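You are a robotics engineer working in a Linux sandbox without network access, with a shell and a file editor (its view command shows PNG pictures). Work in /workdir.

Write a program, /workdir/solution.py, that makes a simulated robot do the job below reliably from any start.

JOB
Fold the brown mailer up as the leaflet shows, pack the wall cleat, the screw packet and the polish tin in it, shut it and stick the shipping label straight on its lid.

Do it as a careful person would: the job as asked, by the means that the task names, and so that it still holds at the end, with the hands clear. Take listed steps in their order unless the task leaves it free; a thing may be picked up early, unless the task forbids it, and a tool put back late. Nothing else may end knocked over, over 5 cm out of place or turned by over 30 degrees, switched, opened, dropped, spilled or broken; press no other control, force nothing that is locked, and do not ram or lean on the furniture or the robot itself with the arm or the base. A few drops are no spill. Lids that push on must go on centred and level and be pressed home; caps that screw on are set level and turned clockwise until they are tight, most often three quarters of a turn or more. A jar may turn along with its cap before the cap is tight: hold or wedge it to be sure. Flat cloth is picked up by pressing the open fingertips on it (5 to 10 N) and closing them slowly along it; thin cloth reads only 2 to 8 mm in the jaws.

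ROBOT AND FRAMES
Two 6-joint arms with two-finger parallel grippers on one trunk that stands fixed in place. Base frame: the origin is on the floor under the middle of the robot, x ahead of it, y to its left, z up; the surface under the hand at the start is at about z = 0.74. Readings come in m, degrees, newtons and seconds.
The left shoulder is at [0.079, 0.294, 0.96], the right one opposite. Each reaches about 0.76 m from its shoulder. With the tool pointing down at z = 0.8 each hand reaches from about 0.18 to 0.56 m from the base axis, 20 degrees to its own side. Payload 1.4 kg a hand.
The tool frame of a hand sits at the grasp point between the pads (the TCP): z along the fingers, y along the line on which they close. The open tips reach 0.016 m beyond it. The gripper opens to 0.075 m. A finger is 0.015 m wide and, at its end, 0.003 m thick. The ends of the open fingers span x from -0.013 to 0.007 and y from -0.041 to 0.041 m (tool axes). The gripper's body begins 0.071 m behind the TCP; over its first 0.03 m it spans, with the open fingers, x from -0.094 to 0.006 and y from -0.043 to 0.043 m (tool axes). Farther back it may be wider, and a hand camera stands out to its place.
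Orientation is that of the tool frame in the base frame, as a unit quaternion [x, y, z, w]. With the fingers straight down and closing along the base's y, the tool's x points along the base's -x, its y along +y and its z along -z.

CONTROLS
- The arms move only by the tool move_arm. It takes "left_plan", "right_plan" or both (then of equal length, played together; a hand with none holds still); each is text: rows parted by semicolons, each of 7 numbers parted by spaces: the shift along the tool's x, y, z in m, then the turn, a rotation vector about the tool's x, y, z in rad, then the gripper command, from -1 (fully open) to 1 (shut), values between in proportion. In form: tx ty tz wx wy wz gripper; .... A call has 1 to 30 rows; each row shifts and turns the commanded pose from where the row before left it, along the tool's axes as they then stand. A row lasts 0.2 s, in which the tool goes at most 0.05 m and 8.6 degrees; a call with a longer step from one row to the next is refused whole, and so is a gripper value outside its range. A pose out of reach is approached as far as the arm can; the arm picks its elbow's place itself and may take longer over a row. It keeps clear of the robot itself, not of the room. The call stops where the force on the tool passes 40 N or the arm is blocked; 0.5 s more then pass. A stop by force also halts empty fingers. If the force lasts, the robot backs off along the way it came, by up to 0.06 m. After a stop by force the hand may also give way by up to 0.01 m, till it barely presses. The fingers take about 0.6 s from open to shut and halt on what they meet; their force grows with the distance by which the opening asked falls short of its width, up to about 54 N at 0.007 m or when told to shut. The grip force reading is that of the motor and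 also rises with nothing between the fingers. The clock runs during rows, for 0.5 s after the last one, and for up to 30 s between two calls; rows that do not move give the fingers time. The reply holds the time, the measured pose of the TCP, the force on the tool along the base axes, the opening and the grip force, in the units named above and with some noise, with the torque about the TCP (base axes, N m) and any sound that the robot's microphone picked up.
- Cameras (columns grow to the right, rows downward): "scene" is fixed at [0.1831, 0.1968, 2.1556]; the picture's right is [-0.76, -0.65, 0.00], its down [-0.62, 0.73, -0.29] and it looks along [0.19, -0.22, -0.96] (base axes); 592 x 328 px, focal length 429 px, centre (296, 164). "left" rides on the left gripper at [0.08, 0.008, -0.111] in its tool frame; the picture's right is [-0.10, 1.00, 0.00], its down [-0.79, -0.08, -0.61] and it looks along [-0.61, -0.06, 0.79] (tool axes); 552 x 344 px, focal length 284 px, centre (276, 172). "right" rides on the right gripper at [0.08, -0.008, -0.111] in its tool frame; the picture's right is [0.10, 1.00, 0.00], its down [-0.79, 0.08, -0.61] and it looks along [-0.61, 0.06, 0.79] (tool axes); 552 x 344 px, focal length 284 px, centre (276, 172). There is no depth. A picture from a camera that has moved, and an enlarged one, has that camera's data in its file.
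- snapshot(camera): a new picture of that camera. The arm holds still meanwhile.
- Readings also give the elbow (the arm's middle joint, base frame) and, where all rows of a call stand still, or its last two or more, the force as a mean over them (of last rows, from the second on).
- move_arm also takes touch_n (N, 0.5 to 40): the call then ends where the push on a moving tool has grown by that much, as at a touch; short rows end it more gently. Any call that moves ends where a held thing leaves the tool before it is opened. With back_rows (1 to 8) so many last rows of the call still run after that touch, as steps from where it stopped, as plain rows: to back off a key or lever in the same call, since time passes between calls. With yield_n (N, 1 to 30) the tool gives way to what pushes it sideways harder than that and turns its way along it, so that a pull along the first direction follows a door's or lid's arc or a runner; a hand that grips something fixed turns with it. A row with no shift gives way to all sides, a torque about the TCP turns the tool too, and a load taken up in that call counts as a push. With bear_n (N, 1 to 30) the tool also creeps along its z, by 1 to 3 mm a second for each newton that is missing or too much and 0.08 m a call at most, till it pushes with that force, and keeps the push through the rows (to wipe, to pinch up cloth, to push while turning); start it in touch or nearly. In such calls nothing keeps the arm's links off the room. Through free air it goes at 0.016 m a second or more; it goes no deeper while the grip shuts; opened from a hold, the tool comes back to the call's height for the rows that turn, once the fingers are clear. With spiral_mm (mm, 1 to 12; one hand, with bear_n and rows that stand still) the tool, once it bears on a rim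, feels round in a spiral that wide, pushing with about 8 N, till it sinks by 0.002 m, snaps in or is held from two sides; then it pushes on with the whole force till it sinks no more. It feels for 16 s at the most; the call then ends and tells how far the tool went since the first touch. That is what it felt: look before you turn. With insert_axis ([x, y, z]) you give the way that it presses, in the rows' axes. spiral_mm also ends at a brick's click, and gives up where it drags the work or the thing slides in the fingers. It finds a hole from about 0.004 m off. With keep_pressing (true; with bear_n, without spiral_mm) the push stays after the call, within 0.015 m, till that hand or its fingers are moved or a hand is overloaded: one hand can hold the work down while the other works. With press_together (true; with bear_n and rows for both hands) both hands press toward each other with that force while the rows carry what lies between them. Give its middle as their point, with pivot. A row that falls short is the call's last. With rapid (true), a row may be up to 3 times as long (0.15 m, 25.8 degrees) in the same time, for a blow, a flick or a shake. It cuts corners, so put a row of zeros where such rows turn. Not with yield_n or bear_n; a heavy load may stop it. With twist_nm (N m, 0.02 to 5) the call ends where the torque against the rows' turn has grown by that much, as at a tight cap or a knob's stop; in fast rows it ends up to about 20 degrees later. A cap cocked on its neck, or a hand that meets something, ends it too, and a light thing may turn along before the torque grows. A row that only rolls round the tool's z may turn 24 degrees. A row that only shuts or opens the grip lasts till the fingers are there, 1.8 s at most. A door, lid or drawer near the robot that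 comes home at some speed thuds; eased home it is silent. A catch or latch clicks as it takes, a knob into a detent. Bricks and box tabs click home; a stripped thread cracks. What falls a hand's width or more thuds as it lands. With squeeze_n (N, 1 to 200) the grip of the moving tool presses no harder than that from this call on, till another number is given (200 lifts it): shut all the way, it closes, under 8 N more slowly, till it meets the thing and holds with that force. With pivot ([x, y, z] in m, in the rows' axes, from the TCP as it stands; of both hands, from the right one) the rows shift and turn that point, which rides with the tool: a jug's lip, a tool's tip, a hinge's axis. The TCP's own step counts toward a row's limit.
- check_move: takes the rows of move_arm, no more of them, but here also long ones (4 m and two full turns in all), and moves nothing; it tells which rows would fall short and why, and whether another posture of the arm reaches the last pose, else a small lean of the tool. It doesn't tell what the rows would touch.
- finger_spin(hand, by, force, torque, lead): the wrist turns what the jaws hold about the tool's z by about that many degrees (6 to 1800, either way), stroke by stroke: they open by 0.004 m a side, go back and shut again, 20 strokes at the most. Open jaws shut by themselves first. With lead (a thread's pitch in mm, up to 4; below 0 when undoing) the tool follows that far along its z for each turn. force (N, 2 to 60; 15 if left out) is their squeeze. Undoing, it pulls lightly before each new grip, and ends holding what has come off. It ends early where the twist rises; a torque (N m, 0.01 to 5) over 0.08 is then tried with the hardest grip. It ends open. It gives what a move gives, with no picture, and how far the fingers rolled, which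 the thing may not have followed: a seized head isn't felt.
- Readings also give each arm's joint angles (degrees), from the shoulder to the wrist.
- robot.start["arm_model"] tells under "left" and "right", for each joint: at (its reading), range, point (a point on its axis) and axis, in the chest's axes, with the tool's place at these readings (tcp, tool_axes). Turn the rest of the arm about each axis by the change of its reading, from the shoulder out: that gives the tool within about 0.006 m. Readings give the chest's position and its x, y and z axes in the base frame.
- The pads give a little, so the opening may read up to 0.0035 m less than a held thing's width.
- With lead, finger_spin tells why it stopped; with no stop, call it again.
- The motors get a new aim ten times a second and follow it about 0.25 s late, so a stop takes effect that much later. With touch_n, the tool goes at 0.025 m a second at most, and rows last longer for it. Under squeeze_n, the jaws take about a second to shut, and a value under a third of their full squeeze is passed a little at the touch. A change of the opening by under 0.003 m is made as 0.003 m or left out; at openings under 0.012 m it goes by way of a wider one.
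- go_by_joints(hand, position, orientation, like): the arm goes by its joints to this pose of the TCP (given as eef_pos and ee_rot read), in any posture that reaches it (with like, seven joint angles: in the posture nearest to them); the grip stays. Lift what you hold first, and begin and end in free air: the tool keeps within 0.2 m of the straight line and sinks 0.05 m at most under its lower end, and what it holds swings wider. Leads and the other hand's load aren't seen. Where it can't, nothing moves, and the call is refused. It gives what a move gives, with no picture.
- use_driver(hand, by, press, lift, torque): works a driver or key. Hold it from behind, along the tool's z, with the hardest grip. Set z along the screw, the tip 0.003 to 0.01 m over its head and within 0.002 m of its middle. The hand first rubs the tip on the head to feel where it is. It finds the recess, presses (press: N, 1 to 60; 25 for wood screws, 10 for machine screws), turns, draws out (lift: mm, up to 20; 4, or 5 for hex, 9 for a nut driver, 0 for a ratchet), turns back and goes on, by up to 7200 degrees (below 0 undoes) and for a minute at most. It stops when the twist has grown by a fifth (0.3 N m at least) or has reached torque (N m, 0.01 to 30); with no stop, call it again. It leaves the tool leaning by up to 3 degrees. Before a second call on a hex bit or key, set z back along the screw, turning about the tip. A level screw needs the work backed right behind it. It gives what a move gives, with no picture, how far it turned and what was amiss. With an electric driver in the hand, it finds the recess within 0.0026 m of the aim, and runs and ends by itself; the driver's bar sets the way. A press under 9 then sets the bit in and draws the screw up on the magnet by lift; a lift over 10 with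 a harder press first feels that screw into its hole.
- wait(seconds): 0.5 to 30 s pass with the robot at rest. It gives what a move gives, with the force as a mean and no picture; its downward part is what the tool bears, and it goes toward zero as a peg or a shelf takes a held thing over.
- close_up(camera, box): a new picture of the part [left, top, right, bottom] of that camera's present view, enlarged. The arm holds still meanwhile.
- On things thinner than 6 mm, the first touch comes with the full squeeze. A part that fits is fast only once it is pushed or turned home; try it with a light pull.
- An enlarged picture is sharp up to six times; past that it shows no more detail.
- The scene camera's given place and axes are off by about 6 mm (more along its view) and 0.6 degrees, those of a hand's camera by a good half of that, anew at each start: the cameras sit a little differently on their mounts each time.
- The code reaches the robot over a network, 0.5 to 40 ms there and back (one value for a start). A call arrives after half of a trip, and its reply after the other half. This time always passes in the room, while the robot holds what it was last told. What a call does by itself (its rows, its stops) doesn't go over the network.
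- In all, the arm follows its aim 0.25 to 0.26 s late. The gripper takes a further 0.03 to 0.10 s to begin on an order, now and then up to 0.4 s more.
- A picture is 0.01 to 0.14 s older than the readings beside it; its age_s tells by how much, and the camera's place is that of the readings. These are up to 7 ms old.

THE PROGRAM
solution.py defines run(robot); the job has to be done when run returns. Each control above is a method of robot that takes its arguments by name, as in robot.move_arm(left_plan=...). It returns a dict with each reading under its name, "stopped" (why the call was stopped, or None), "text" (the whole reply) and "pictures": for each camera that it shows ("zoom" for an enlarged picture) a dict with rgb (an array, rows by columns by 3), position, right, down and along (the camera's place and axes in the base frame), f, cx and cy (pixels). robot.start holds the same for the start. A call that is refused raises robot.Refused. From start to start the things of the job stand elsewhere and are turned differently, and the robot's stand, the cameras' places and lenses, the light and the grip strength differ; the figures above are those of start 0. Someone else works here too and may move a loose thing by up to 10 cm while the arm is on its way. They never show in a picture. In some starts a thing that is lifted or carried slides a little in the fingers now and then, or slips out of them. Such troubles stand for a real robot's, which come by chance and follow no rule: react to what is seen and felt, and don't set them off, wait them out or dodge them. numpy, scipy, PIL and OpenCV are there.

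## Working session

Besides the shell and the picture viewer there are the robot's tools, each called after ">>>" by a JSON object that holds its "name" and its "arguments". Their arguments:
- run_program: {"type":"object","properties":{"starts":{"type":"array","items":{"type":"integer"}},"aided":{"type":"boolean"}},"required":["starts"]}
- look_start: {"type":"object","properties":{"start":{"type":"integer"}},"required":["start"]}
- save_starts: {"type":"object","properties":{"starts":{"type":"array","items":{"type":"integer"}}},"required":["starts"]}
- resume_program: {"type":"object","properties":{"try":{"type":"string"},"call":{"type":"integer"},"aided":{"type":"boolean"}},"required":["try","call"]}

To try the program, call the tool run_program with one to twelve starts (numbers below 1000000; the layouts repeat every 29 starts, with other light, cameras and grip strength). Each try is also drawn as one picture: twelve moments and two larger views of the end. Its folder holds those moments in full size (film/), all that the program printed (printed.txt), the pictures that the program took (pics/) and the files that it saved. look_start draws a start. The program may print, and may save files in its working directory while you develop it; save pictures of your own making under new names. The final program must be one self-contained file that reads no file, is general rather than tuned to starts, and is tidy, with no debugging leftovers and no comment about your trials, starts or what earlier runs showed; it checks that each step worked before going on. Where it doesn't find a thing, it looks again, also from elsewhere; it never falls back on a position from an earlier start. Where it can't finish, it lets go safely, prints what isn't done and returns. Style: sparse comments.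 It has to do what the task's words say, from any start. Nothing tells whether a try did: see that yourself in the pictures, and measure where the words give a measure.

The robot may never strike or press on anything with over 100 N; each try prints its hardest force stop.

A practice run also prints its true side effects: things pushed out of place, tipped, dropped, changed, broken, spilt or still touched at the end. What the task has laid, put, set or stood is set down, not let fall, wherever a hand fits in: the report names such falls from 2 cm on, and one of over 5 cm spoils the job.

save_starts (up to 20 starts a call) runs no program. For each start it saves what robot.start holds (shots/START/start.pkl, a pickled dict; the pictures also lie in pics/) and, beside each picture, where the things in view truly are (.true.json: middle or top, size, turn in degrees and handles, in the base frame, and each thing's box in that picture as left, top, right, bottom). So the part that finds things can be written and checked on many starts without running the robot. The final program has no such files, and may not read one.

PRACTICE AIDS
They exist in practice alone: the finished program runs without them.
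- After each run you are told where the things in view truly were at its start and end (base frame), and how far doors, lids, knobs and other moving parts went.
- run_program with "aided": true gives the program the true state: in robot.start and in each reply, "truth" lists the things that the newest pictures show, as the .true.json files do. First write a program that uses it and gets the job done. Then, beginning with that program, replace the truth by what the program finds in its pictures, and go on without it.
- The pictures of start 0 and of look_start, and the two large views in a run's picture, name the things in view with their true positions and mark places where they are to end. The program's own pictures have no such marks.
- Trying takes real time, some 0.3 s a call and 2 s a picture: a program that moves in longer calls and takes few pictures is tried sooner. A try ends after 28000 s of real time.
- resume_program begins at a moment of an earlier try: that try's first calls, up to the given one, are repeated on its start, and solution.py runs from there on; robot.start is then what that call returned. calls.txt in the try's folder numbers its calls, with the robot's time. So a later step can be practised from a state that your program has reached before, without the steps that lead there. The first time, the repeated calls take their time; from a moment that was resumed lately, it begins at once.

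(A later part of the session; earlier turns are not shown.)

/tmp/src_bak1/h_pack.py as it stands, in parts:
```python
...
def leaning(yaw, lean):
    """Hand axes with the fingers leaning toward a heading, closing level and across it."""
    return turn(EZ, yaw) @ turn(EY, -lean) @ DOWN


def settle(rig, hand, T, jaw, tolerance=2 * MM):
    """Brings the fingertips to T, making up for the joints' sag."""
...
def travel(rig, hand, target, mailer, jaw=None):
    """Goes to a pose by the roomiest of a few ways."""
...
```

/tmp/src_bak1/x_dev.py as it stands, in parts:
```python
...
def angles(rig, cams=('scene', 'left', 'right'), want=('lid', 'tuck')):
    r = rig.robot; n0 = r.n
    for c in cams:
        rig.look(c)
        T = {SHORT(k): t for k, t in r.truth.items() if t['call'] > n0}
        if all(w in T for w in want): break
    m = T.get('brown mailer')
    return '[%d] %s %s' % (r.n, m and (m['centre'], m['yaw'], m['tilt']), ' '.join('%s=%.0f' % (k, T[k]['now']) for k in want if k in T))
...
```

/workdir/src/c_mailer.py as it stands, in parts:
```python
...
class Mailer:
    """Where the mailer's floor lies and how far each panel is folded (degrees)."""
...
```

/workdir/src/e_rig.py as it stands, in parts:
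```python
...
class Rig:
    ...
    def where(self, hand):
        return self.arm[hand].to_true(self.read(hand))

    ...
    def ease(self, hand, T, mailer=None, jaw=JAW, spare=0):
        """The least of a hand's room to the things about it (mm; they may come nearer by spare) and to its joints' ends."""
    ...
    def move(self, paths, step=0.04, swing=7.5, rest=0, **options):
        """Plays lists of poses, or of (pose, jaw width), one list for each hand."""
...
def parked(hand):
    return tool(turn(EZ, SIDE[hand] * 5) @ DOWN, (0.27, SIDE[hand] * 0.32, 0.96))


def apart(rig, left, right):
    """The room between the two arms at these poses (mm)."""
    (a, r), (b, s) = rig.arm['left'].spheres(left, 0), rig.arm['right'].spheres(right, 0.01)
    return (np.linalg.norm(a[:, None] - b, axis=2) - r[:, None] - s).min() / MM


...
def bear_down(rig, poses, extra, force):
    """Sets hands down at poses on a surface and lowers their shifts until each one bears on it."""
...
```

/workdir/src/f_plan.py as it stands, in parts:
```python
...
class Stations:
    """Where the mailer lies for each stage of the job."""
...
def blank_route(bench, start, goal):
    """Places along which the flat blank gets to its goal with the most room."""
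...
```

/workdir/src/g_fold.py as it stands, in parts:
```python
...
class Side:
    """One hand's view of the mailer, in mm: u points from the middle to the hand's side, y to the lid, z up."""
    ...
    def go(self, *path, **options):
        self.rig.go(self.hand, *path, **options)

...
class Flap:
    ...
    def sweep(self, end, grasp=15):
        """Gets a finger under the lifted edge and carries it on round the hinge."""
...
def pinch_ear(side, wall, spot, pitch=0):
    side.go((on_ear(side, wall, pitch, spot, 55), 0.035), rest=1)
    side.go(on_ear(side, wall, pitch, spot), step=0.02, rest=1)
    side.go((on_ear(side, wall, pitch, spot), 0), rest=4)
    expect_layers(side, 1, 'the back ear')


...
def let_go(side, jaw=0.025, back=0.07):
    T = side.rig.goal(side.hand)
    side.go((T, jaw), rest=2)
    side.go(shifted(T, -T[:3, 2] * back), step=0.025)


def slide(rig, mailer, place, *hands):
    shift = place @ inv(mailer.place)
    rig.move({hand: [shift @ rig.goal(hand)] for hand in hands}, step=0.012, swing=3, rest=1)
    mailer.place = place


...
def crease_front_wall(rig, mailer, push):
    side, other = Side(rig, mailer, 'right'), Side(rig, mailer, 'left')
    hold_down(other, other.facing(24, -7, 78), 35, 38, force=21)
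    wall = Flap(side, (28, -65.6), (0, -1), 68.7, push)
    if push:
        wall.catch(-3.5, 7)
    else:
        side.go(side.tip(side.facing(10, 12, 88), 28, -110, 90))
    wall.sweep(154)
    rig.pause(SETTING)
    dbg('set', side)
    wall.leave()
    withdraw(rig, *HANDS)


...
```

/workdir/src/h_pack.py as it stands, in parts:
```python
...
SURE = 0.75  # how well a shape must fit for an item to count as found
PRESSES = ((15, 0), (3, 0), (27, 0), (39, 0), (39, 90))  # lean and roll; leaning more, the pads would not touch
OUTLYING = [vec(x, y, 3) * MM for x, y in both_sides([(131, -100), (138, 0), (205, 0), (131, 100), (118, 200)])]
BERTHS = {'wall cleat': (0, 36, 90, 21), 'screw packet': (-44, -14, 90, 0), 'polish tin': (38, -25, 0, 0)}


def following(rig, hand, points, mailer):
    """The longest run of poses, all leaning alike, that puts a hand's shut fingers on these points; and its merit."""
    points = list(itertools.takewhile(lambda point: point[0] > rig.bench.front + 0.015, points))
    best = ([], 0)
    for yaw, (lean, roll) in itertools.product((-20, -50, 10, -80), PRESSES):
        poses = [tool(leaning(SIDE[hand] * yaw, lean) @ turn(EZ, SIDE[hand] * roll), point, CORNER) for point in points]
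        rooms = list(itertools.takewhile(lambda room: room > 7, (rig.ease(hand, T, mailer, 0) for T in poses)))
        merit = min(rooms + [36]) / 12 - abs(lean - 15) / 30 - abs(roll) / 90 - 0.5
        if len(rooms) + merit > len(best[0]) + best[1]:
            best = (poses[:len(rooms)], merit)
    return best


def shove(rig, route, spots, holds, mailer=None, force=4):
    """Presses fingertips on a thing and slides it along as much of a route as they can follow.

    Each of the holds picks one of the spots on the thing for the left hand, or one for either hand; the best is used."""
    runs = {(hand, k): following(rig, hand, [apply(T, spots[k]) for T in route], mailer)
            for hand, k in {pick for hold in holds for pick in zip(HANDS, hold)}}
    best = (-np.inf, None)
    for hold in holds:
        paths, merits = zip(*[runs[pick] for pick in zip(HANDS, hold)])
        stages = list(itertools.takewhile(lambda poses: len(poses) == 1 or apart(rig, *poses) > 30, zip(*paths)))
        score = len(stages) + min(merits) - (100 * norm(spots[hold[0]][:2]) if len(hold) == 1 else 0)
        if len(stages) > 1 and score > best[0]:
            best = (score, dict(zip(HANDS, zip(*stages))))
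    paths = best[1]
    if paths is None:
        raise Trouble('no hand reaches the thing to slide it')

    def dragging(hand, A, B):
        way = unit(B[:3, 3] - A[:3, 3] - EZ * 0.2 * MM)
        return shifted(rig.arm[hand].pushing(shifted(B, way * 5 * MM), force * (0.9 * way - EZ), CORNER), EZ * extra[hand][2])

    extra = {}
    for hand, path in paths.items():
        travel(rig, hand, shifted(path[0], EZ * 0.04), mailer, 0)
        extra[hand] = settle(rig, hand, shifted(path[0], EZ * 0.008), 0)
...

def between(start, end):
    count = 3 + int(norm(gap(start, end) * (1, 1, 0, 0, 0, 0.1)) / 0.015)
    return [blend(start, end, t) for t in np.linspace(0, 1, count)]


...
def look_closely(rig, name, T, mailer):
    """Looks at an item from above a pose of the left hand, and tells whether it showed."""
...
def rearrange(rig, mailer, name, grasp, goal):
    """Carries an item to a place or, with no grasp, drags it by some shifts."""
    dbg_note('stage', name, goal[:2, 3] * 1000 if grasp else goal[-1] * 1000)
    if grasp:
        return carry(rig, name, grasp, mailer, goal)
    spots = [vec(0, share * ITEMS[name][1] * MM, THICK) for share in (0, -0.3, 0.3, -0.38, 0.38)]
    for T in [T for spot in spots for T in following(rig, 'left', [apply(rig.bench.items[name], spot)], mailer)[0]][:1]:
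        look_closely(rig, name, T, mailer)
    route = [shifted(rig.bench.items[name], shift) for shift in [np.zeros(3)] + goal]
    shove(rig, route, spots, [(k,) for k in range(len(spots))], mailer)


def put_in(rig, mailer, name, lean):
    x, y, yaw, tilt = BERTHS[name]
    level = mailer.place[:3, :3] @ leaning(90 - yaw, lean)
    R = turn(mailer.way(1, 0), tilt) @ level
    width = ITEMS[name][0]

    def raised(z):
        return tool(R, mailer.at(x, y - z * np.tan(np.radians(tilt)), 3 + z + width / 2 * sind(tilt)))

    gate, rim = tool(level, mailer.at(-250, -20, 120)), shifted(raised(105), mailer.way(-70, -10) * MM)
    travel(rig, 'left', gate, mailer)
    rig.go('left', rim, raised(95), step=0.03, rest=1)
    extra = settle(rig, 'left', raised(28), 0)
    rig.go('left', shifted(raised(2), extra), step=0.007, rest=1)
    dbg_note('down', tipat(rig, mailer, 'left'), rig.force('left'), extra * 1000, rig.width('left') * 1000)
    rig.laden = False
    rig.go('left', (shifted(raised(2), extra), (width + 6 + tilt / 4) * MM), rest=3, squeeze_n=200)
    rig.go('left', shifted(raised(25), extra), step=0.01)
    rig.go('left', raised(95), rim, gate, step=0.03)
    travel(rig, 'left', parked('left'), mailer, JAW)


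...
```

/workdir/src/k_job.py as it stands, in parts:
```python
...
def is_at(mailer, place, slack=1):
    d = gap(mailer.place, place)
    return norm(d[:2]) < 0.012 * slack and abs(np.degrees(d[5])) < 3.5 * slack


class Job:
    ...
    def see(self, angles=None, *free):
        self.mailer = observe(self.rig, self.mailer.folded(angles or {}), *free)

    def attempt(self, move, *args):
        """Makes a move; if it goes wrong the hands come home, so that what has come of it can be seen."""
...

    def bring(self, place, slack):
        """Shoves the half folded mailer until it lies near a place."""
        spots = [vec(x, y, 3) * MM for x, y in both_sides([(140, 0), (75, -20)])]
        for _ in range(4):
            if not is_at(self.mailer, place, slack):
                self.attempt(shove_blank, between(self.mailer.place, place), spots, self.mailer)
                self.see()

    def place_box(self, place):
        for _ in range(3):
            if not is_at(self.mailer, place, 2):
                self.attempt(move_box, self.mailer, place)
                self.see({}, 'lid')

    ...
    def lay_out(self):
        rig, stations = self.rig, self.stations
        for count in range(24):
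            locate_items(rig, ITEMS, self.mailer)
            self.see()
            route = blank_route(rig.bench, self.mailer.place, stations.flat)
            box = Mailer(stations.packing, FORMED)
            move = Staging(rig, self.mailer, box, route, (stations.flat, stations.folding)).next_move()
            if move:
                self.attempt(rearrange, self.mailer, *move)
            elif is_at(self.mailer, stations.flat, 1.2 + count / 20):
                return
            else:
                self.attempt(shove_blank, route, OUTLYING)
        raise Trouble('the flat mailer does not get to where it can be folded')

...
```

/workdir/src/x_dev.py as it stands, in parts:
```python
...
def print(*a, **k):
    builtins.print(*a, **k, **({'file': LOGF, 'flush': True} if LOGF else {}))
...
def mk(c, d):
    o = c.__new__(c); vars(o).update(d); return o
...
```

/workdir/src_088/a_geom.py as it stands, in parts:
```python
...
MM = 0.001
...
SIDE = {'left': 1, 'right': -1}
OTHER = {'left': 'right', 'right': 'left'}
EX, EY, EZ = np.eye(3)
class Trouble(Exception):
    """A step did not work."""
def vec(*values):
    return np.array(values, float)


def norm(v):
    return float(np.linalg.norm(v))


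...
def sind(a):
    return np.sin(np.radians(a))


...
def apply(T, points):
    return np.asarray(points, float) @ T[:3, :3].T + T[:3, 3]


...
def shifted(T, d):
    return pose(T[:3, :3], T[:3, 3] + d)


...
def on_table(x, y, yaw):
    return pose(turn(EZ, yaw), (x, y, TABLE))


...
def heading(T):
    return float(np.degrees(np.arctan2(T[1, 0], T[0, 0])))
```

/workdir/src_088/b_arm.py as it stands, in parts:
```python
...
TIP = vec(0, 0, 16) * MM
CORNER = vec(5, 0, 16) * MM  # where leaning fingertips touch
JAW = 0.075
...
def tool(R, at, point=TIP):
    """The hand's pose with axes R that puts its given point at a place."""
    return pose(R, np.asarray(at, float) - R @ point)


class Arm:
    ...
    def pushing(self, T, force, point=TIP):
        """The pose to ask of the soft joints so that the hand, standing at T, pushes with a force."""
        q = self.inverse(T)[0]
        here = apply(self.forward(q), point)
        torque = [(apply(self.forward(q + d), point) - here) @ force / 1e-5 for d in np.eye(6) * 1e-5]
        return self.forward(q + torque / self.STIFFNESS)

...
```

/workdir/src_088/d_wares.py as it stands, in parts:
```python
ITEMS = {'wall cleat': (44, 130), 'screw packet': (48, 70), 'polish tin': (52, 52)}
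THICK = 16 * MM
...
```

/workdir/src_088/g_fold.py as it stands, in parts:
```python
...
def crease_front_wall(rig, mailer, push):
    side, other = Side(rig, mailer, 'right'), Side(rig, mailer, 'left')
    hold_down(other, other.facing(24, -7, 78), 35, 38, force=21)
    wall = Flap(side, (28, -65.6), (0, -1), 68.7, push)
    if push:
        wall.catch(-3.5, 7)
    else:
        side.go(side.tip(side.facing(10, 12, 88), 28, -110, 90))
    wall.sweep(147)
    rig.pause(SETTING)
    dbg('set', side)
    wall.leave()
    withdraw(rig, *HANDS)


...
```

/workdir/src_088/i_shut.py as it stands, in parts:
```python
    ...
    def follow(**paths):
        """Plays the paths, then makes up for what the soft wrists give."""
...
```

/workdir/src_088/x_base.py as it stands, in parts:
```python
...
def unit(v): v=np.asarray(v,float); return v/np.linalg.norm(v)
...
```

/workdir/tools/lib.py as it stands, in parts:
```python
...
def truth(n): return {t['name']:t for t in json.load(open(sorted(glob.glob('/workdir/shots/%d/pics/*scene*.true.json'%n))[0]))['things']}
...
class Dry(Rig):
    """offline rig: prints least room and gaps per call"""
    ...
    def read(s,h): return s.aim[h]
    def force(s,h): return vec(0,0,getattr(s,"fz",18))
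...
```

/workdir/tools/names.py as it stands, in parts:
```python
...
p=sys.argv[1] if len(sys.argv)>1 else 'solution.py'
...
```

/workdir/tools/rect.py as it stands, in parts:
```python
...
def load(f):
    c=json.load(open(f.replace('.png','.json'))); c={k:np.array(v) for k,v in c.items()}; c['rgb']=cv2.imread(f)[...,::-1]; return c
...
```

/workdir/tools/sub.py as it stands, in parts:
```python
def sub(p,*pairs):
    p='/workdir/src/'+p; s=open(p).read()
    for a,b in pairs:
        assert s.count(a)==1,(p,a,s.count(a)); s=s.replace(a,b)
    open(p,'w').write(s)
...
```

View /tmp/m.png

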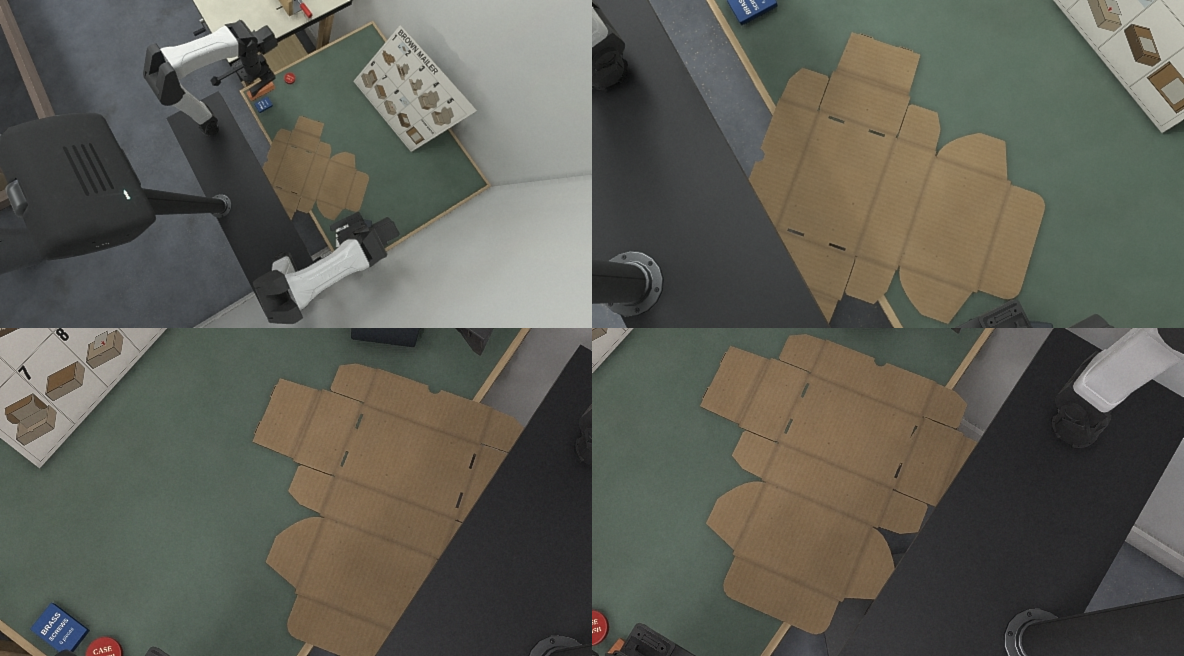

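```bash
cd /workdir && cat > /tmp/e4.py <<'E'
exec(open('/workdir/tools/sub.py').read())
between('h_pack.py','PRESSES = ','def between(','''BERTHS = {'wall cleat': (0, 36, 90, 21), 'screw packet': (-44, -14, 90, 0), 'polish tin': (38, -25, 0, 0)}
# notches in the blank's right edge: where a fingertip comes down beside one, and where it sits in it (mm)
NOTCHES = {'front': ((176, -82), (166, -71)), 'back': ((176, 82), (166, 71)),
           'wing': ((142, 149), (114, 139)), 'tuck': ((108, 272), (97, 260))}
# notches of opposite edges, and with a penalty of the same edge, that leave the blank no way out
OPPOSED = (('wing', 'wing'), ('front', 'back'), ('front', 'wing'), ('front', 'tuck'), ('wing', 'tuck'))
ALONGSIDE = (('front', 'wing'), ('front', 'tuck'))


def following(rig, hand, points, mailer=None, leans=(15, 3, 27)):
    """The longest run of poses, all leaning alike, that sets a hand's shut fingertips on these points; and its merit."""
    points = list(itertools.takewhile(lambda point: point[0] > rig.bench.front + 0.015, points))
    best = ([], -1)
    for yaw, lean in itertools.product((-20, -50, 10, -80), leans):
        poses = [tool(leaning(SIDE[hand] * yaw, lean), point + EZ * CORNER[0] * sind(lean)) for point in points]
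        rooms = list(itertools.takewhile(lambda room: room > 7, (rig.ease(hand, T, mailer, 0) for T in poses)))
        merit = min(rooms + [36]) / 12 - abs(lean - 15) / 20 if rooms else -1
        if len(rooms) + merit > len(best[0]) + best[1]:
            best = (poses[:len(rooms)], merit)
    return best


def shove(rig, paths, mailer=None, force=4):
    """Bears on what is under the fingertips at the start of their paths and draws them along; two hands also press together."""
    def dragging(hand, k):
        A, B = paths[hand][k - 1:k + 1]
        way = unit(B[:3, 3] - A[:3, 3] - EZ * 0.2 * MM)
        push = force * (0.9 * way - EZ)
        if len(paths) == 2 and k < len(paths[hand]) - 1:
            push += 1.5 * unit(paths[OTHER[hand]][k][:3, 3] - B[:3, 3])
        return shifted(rig.arm[hand].pushing(shifted(B, way * 5 * MM), push, CORNER), EZ * extra[hand][2])

    extra = {}
    for hand, path in paths.items():
        travel(rig, hand, shifted(path[0], EZ * 0.04), mailer, 0)
        extra[hand] = settle(rig, hand, shifted(path[0], EZ * 0.008), 0)
    bear_down(rig, {hand: path[0] for hand, path in paths.items()}, extra, force)
    dbg_note('shove', len(paths['left']), *[((apply(rig.where(h), TIP) - apply(p[0], TIP)) * 1000, rig.force(h), round(np.degrees(np.arccos(-p[0][2, 2]))), extra[h] * 1000) for h, p in paths.items()])
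    rig.move({hand: [dragging(hand, k) for k in range(1, len(path))] for hand, path in paths.items()}, step=0.011, rest=1)
    dbg_note('  end', *[((apply(rig.where(h), TIP) - apply(p[-1], TIP)) * 1000, rig.force(h)) for h, p in paths.items()])
    rig.move({hand: [shifted(rig.where(hand), EZ * 0.06)] for hand in paths}, step=0.015)
    for hand in paths:
        travel(rig, hand, parked(hand), mailer, JAW)


def steer_blank(rig, route):
    """Sets a fingertip of each hand in a notch of the flat blank and slides it along as much of a route as they can follow."""
    def spot(notch, k):
        return np.r_[vec(*NOTCHES[notch[0]][k]) * (notch[1], 1), 0] * MM

    runs = {(hand, notch): following(rig, hand, [apply(route[0], spot(notch, 0))] + [apply(T, spot(notch, 1)) for T in route],
                                     leans=(15, 3, 27, 39))
            for hand in HANDS for notch in itertools.product(NOTCHES, (1, -1))}
    pairs = [(((a, s), (b, s * flip))[::order], cost) for names, flip, cost in ((OPPOSED, -1, 0), (ALONGSIDE, 1, 6))
             for a, b in names for s in (1, -1) for order in (1, -1)]
    best = (-np.inf, None)
    for notches, cost in pairs:
        paths, merits = zip(*[runs[pick] for pick in zip(HANDS, notches)])
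        stages = list(itertools.takewhile(lambda poses: apart(rig, *poses) > 30, zip(*paths)))
        if len(stages) > 2 and len(stages) + min(merits) - cost > best[0]:
            best = (len(stages) + min(merits) - cost, (notches, stages))
    if best[1] is None:
        raise Trouble('the hands do not reach the blank to slide it')
    notches, stages = best[1]
    end = route[len(stages) - 2]
    dbg_note('steer', notches, len(stages) - 1, len(route), end[:2, 3] * 1000, heading(end))
    shove(rig, {hand: [*path, shifted(path[-1], end[:3, :3] @ (spot(notch, 0) - spot(notch, 1)))]
                for hand, path, notch in zip(HANDS, zip(*stages), notches)})


def draw_blank(rig, mailer, place):
    """Slides the blank by the ear of its raised back wall."""
    side = Side(rig, mailer, 'left')
    pinch_ear(side, mailer.angles['back'], (30, 38))
    slide(rig, mailer, place, 'left')
    let_go(side)
    side.go(parked('left'))


''')
between('h_pack.py',"    spots = [vec(0, share * ITEMS","\n\ndef put_in(",'''    spots = [vec(0, share * ITEMS[name][1] * MM, THICK) for share in (0, -0.3, 0.3, -0.38, 0.38)]
    for T in [T for spot in spots for T in following(rig, 'left', [apply(rig.bench.items[name], spot)], mailer)[0]][:1]:
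        look_closely(rig, name, T, mailer)
    runs = [following(rig, 'left', apply(rig.bench.items[name], spot) + [np.zeros(3), *goal], mailer) for spot in spots]
    path = runs[int(np.argmax([len(path) + merit - 100 * norm(spot[:2]) if len(path) > 1 else -np.inf
                               for (path, merit), spot in zip(runs, spots)]))][0]
    if len(path) < 2:
        raise Trouble(f'the left hand does not reach the {name}')
    shove(rig, {'left': path}, mailer)
''')
between('k_job.py','    def bring(self','    def place_box','''    def bring(self, place, slack):
        for _ in range(3):
            if not is_at(self.mailer, place, slack):
                self.attempt(draw_blank, self.mailer, place)
                self.see({}, 'back')

''')
sub('k_job.py',("self.attempt(shove_blank, route, OUTLYING)","self.attempt(steer_blank, route)"))
sub('g_fold.py',("wall.sweep(154)","wall.sweep(147)"))
E
python3 /tmp/e4.py; python3 tools/build.py src/x1.py; python3 tools/names.py
cat > /tmp/b1.py <<'E'
exec(open('/workdir/tools/lib.py').read())
import time
LB=pickle.load(open('/tmp/lb.pkl','rb'))
D=Dry(quiet=True); D.move=lambda *a,**k:None
got={}
def shove(rig,paths): got['p']=paths
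def dbg_note(*a):
    if a[0]=='steer': got['n']=a[2]; got['k']=a[1]
for n in map(int,sys.argv[1:]):
    D.bench=mk(Bench,LB[n][0]); st=Stations(D.bench); t=truth(n)['brown mailer']; place=on_table(*t['centre'][:2],t['yaw']); out=[]; t0=time.time()
    for k in range(8):
        if is_at(Mailer(place),st.flat,1.2): break
        route=blank_route(D.bench,place,st.flat)
        try: steer_blank(D,route)
        except Trouble as e: out.append('NONE'); break
        place=route[got['n']-1]
        out.append('%d/%d '%(got['n'],len(route))+' '.join('%s%+d|%.0f'%(*k,np.degrees(np.arccos(-p[0][2,2]))) for k,p in zip(got['k'],got['p'].values()))+' ->%.0f,%.0f,%.0f'%(*place[:2,3]*1000,heading(place)))
    print(n,t['yaw'],' ; '.join(out),'%.0fs'%(time.time()-t0),flush=True)
E
(python3 /tmp/b1.py $(seq 0 14) > /tmp/b1a.out 2>&1 &); python3 /tmp/b1.py $(seq 15 28) 2>&1; sleep 15; cat /tmp/b1a.out
```

```text
undefined STATE in restore
unused ['run']
15 156.0 21/23 front-1|39 wing-1|27 ->352,-34,-96 ; 2/2 wing-1|15 wing+1|15 ->352,-20,-90 2s
16 -86.0 3/3 wing-1|15 wing+1|15 ->352,20,-90 0s
17 -98.0 4/8 front-1|15 back+1|15 ->403,-169,-95 ; 5/5 wing-1|39 wing+1|15 ->352,-120,-90 1s
18 -113.0 5/5 wing-1|15 wing+1|15 ->352,0,-90 1s
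19 -119.0 8/8 front-1|15 wing+1|15 ->330,-0,-90 1s
20 -95.0 5/5 wing-1|15 wing+1|15 ->352,0,-90 1s
21 -105.0 5/5 front-1|15 back+1|15 ->352,-15,-90 1s
22 -14.0 12/15 back-1|15 front+1|27 ->354,-16,-74 ; 4/4 wing-1|15 wing+1|15 ->352,-0,-90 2s
23 -80.0 5/5 wing-1|15 wing+1|15 ->310,-0,-90 1s
24 -69.0 6/6 wing-1|15 wing+1|15 ->352,-0,-90 1s
25 -90.0 4/4 wing-1|15 wing+1|15 ->352,0,-90 1s
26 -86.0 3/3 wing-1|15 wing+1|15 ->352,0,-90 0s
27 -111.0 5/5 front-1|15 back+1|15 ->352,14,-90 1s
28 -74.0 4/4 wing-1|15 wing+1|27 ->352,22,-90 0s
0 -73.0 6/6 wing-1|15 wing+1|27 ->352,0,-90 1s
1 -125.0 11/11 front-1|15 back+1|15 ->352,0,-90 1s
2 -107.0 6/6 back-1|15 front+1|15 ->352,-0,-90 1s
3 -63.0 7/7 wing-1|15 wing+1|27 ->352,-15,-90 1s
4 -84.0 4/4 wing-1|15 wing+1|15 ->280,12,-90 1s
5 80.0 19/36 wing+1|39 wing-1|39 ->439,60,-178 ; 17/17 front-1|39 wing+1|15 ->352,0,-90 4s
6 -123.0 5/7 front-1|15 back+1|15 ->379,-27,-101 ; 3/3 wing-1|15 wing+1|15 ->352,-20,-90 1s
7 -108.0 4/4 front-1|15 back+1|15 ->352,0,-90 1s
8 131.0 6/26 front+1|15 wing-1|27 ->472,39,159 ; 18/22 front-1|39 wing-1|27 ->355,-2,-107 ; 5/5 wing-1|15 wing+1|15 ->352,-0,-90 3s
9 -97.0 3/3 wing-1|15 wing+1|15 ->352,-0,-90 1s
10 -122.0 10/10 front-1|15 back+1|15 ->352,-0,-90 1s
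11 62.0 19/27 tuck+1|39 wing-1|39 ->372,-45,-42 ; 9/9 wing-1|15 wing+1|27 ->352,0,-90 3s
12 -82.0 4/4 wing-1|15 wing+1|15 ->352,0,-90 1s
13 -102.0 6/6 front-1|15 back+1|15 ->352,-25,-90 1s
14 -116.0 8/8 wing-1|15 wing+1|15 ->330,0,-90 1s
```

```bash
cd /workdir && sed -n '/^def card_evidence/,$p' src/d_vision.py; sed -n '/^CK 3/,$p' runs/090_start17/log.txt | head -30 | cut -c1-160
```

```text
def card_evidence(view, points):
    """1 where the picture shows card at these points, -1 where it shows the mat."""
    pixels = view.project(points)
    warm, yellow = view.sample(view.warm, pixels, 0), view.sample(view.yellow, pixels, 0)
    return np.float32((warm > 0.08) & (warm < 0.32) & (yellow > 0.1)) - (warm < -0.08)


def shadows(view, mailer):
    """What each panel covers of the table for this camera, from the mailer's middle."""
    return {name: (view.on_level(view.project(corners), TABLE) - mailer.place[:3, 3])[:, :2]
            for name, corners in mailer.corners().items()}


def find_mailer(view, mailer, turns):
    """Best match of the mailer's shape, turned by one of these angles, to the card in view; and its score."""
    step, low, half = 4 * MM, vec(-0.3, -0.95), 100
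    evidence = card_evidence(view, grid(low, (1.2, 0.85), step, TABLE))
    best = (None, -np.inf)
    for angle in turns:
        place = mailer.place @ pose(turn(EZ, angle))
        shape = stencil(shadows(view, Mailer(place, mailer.angles)).values(), 0, step, half)
        ring = cv2.dilate(shape, np.ones((9, 9), np.uint8)) - shape
        _, score, _, spot = cv2.minMaxLoc(cv2.matchTemplate(evidence, shape - ring, cv2.TM_CCORR))
        score /= shape.sum() + ring.sum()
        if score > best[1]:
            best = (Mailer(on_table(*(low + (vec(*spot) + half) * step), heading(place)), mailer.angles), score)
    return best


def fold_angle(view, mailer, name, angles):
    """The angle of a panel that best explains where card is seen; of equally good ones, the nearest to the expected."""
    step, half = 2 * MM, 200
    evidence = card_evidence(view, grid((-half * step,) * 2, ((half + 0.5) * step,) * 2, step, 0) + mailer.place[:3, 3])
    evidence -= 0.4 * (evidence == 0)
    return max(angles, key=lambda angle: (stencil(shadows(view, mailer.folded({name: angle})).values(), 0, step, half)
                                          * evidence).sum() - 1.5 * abs(angle - mailer.angles[name]))


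def rim_in_view(view, mailer, T):
    """The edge points that stand out against the background, and their outward normals."""
    frames = mailer.frames()
    stack = np.array([frames[name] for name in NAMES])[RIM_PANEL]
    points = np.einsum('nij,nj->ni', stack[:, :3, :3], RIM) + stack[:, :3, 3]
    out, up = np.einsum('nij,nj->ni', stack[:, :3, :3], RIM_OUT), stack[:, :3, 2]
    sight = T[:3, 3] - points
    lean = -np.sign((sight * out).sum(1) * (sight * up).sum(1))
    return points + up * (lean * CARD / 2)[:, None], out, up, frames


def edge_offsets(view, pixels, normals, span):
    """Along each normal, how far off the step from card colour to another lies, and its height."""
    s = np.arange(-span - 2, span + 2.01, 0.5)
    line = pixels[:, None] + s[:, None] * normals[:, None]
    warm = view.sample(view.warm, line)
    lit = view.sample(view.light, line, 0) > 0.4 * np.percentile(view.light, 75)
    drop = np.nan_to_num(warm[:, :-4] - warm[:, 4:]) * (lit[:, :-4] & lit[:, 4:] & (warm[:, :-4] < 0.5))
    k, rows = np.clip(drop.argmax(1), 2, drop.shape[1] - 3), np.arange(len(pixels))
    near = np.stack([drop[rows, k + j] for j in range(-2, 3)], 1).clip(0) ** 2
    return s[2:-2][k] + 0.5 * (near @ np.arange(-2, 3)) / (near.sum(1) + 1e-9), drop[rows, k]


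def fit_flat(views, mailer, spans, sd=(0.01, 0.05)):
    """Fits one camera's pose to the blank's outline: pose, its information matrix, points that fit."""
    T = start = views[0].T
    prior = np.diag(np.repeat(sd, 3) ** -2.0)
    flat = ~np.any([inside(panel[3], (RIM + 5 * MM * RIM_OUT)[:, :2]) for panel in PANELS.values()], 0)
    for span in spans:
        points, out, up, _ = rim_in_view(views[0], mailer, T)
        found = []
        for view in views:
            pixels = view.project(points, T)
            along = view.project(points + np.cross(up, out) * MM, T) - pixels
            normals = along[:, ::-1] * (1, -1) / (np.linalg.norm(along, axis=1)[:, None] + 1e-9)
            normals *= np.sign(((view.project(points + out * MM, T) - pixels) * normals).sum(1))[:, None]
            offset, height = edge_offsets(view, pixels, normals, span)
            ok = flat & (height > 0.1)
            found.append((view, points[ok], normals[ok], ((pixels * normals).sum(1) + offset)[ok]))

        def misfit(T):
            return np.concatenate([(v.project(p, T) * n).sum(1) - aim for v, p, n, aim in found])

        for _ in range(4):
            r = misfit(T)
            J = np.stack([(misfit(T @ nudge(d)) - r) / 1e-5 for d in np.eye(6) * 1e-5], 1)
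            w = 1 / (1 + (r / (0.15 * span)) ** 2) / (0.3 * span) ** 2
            info = J.T @ (J * w[:, None])
            T = T @ nudge(-np.linalg.solve(info + prior, J.T @ (w * r) + prior @ gap(start, T)))
    return T, info, int((np.abs(r) < 1).sum())


def fingertips(views):
    """Where a hand's camera sees the two open fingers' points, which stay dark in all of its views."""
    view, spots = views[0], []
    steady = np.percentile([view.light for view in views], 65, axis=0)
    for side in (-1, 1):
        point = vec(5, side * 38.3, 16) * MM
        pixel, behind = view.project(apply(view.hand, [point, point - EZ * 5 * MM + EY * side * MM]))
        scale = view.f / 284
        patch = pixel + grid((-32 * scale,) * 2, (32 * scale,) * 2, 0.25 * scale, 0)[..., :2]
        light = view.sample(steady, patch, 255)
        dark = light < np.percentile(light, (2, 60)).mean()
        _, parts, stats, _ = cv2.connectedComponentsWithStats(np.uint8(dark))
        finger = patch[parts == 1 + stats[1:, cv2.CC_STAT_AREA].argmax()]
        depth = finger @ unit(pixel - behind)
        spots.append(finger[depth > depth.max() - 1.5 * scale].mean(0))
    return (np.array(spots) - view.centre) / view.f


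def rim_points(mailer):
    frames = mailer.frames()
    stack = np.array([frames[name] for name in NAMES])[RIM_PANEL]
    return np.einsum('nij,nj->ni', stack[:, :3, :3], RIM) + stack[:, :3, 3]


def refit(views, mailer, free=(), spans=(20, 12, 6, 3, 2), sd=(0.01, 0.05, 15)):
    """Fits the mailer's place and the free panels' angles to its outline; also the share of it that fits."""
    spread = np.r_[sd[0], sd[0], sd[1], [sd[2]] * len(free)]

    def varied(x):
        return Mailer(mailer.place @ nudge(vec(x[0], x[1], 0, 0, 0, x[2])),
                      mailer.angles | {name: mailer.angles[name] + d for name, d in zip(free, x[3:])})

    x = np.zeros(len(spread))
    for span in spans:
        guess, found, expected = varied(x), [], 0
        for view in views:
            points, out, up, frames = rim_in_view(view, guess, view.T)
            pixels = view.project(points)
            along = view.project(points + np.cross(up, out) * MM) - pixels
            normals = along[:, ::-1] * (1, -1) / (np.linalg.norm(along, axis=1)[:, None] + 1e-9)
            normals *= np.sign(((view.project(points + out * MM) - pixels) * normals).sum(1))[:, None]
            offset, height = edge_offsets(view, pixels, normals, span)
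            eye = view.T[:3, 3]
            behind = view.on_level(pixels + normals * 4, TABLE - 5 * MM)
            ok = ~guess.hidden(eye, behind, frames)
            expected += ok.sum()
            ok &= height > 0.1
            found.append((view, ok, (points - rim_points(guess))[ok], normals[ok],
                          ((pixels * normals).sum(1) + offset)[ok]))

        def misfit(x):
            rim = rim_points(varied(x))
            return np.concatenate([(v.project(rim[ok] + d) * n).sum(1) - aim for v, ok, d, n, aim in found])

        for _ in range(3):
            r = misfit(x)
            J = np.stack([(misfit(x + d) - r) / 1e-3 for d in np.diag(spread) * 1e-3], 1)
            w = 1 / (1 + (r / (0.15 * span)) ** 2) / (0.3 * span) ** 2
            x = x - spread * np.linalg.solve(J.T @ (J * w[:, None]) + np.eye(len(x)), J.T @ (w * r) + x / spread)
    return varied(x), (np.abs(r) < 1.2).sum() / (expected + 1)
CK 3 226 t 355.5
[229]   held l [40.1 35.9 -0.9] [ 0.7  2.8 25.4] w0.0 
[232]   down r [  26.5 -113.6    4. ] [0.3 0.1 2.7] w60.0 
[233] beyond -3.5 -4.0 [-11.   -3.1   2.4]
[234]   edge r [ 25.9 -98.5  24.5] [-6.2 -2.2 -7.2] w60.7 
[235]   lifted r [ 30.3 -70.9  65.9] [-5.9 -2.8 -0.6] w36.1 
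[237]   out r [  32.7 -115.3   10.8] [-0.2  0.1  2.5] w60.0 
  [238] STOPPED stopped in row 29 (right hand): the force on the tool passed its limit at 43 N (the readings are from after the stop); the commanded pose is now
Looking again, as stopped in row 29 (right hand): the force on the tool passed its limit at 43 N (the readings are from after the stop); the commanded pose is n
[246] seen [ 391.6 -122.6] -83.9 0.66 front=0 | (391 -122 -84 0) back=43 front=83 Rbe=91 Rfe=-6
[255] shove 4 4 [ 0.3 -1.1 -1.2] [-3.   1.3  8.8] 27 [ -5.2  13.1 -14.2] [-1.7 -1.1 -0.6] [-1.8 -1.  11.7] 27 [ 0.8  1.7 -0.8]
[256]   end [ 1.  -2.1 -2.2] [-8.3  0.4 17.1] [ 3.8 -0.2 -0.5] [ 7.1 -1.5  4.9] [ 378. -120.] -90.0
[260] seen [ 388.1 -121.5] -86.2 0.62 | (387 -121 -86 0) back=43 front=73 Rbe=91 Rfe=-6
[269] shove 3 3 [ 0.  -0.9 -1.1] [-2.6  2.   7.2] 27 [ -6.   13.1 -14.1] [-0.5 -0.6 -0.4] [-3.4 -3.  10.7] 27 [ 1.3  1.8 -0.1]
[270]   end [-0.2 -1.8 -2.1] [-2.  -0.5 16.8] [-0.  -0.4 -0.3] [ 6.2 -1.6  4.4] [ 378. -120.] -90.0
[274] seen [ 386.5 -121.1] -86.7 0.57 | (385 -121 -87 0) back=43 front=73 Rbe=91 Rfe=-6
[278]   held l [34.3 39.2  1.4] [ 1.   1.6 20.6] w0.0 
[281]   down r [  29.  -115.1    3.1] [-0.2 -0.7  3.4] w60.0 
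[282] beyond -3.5 -25.1 [-8.6 -3.1  1.2]
[284]   down r [  28.1 -112.9    1.2] [ 0.2 -0.2  2.3] w60.0 
[285] beyond -6.0 -20.1 [-9.4 -3.4  1.2]
[287]   down r [  27.8 -112.9   -0.7] [0.1 0.6 1.9] w60.0 
[288] beyond -8.5 -18.5 [-10.1  -4.2  -0.5]
[290]   down r [  27.4 -112.5   -3.3] [-1.2  0.8  2.4] w60.0 
[291] beyond -11.0 -20.2 [-11.2  -3.7   2. ]
[293]   down r [  30.3 -114.4   -5.7] [-3.  -0.2 10.4] w59.8 
[294] beyond -13.5 -19.7 [-13.1  -3.9   5.1]
[296]   down r [  31.1 -114.5   -6.7] [-11.9  -2.4  27.6] w59.6 
[297] beyond -16.0 -20.5 [-13.1  -5.3   5.9]
  [299] STOPPED stopped in row 5 (right hand): the force on the tool passed its limit at 40 N (the readings are from after the stop); the commanded pose is now 
```

```bash
cd /workdir && ls && wc -l src/*.py && cat tools/build.py && cat tools/sub.py
```

```text
pics
runs
shots
solution.py
src
src_083
src_087
src_088
start0
tools
v
   116 src/a_geom.py
   103 src/b_arm.py
   134 src/c_mailer.py
   212 src/d_vision.py
    59 src/d_wares.py
   107 src/d_xlabel.py
   243 src/e_rig.py
   118 src/f_calib.py
   169 src/f_plan.py
   386 src/g_fold.py
   271 src/h_pack.py
   106 src/i_shut.py
   163 src/j_label.py
   245 src/k_job.py
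     2 src/x1.py
    26 src/x2.py
    17 src/x3.py
    14 src/x4.py
    32 src/x_base.py
   103 src/x_dev.py
  2626 total
import sys,glob,base64,os
os.chdir('/workdir')
src=''.join(open(f).read() for f in sorted(glob.glob('src/[a-w]_*.py')))+open('src/x_dev.py').read()
if len(sys.argv)>2:
    b=open(sys.argv[2],'rb').read(); src+='STATE=%r\n'%base64.b64encode(b).decode()
    import pickletools
    for op,arg,_ in pickletools.genops(b):
        if op.name.startswith('BININT'): print('resume call',arg); break
src+=open(sys.argv[1]).read()
compile(src,'solution.py','exec'); open('solution.py','w').write(src)
def sub(p,*pairs):
    p='/workdir/src/'+p; s=open(p).read()
    for a,b in pairs:
        assert s.count(a)==1,(p,a,s.count(a)); s=s.replace(a,b)
    open(p,'w').write(s)
def between(p,a,b,new):
    p='/workdir/src/'+p; s=open(p).read(); i=s.index(a); j=s.index(b,i) if b else len(s)
    open(p,'w').write(s[:i]+new+s[j:])
```

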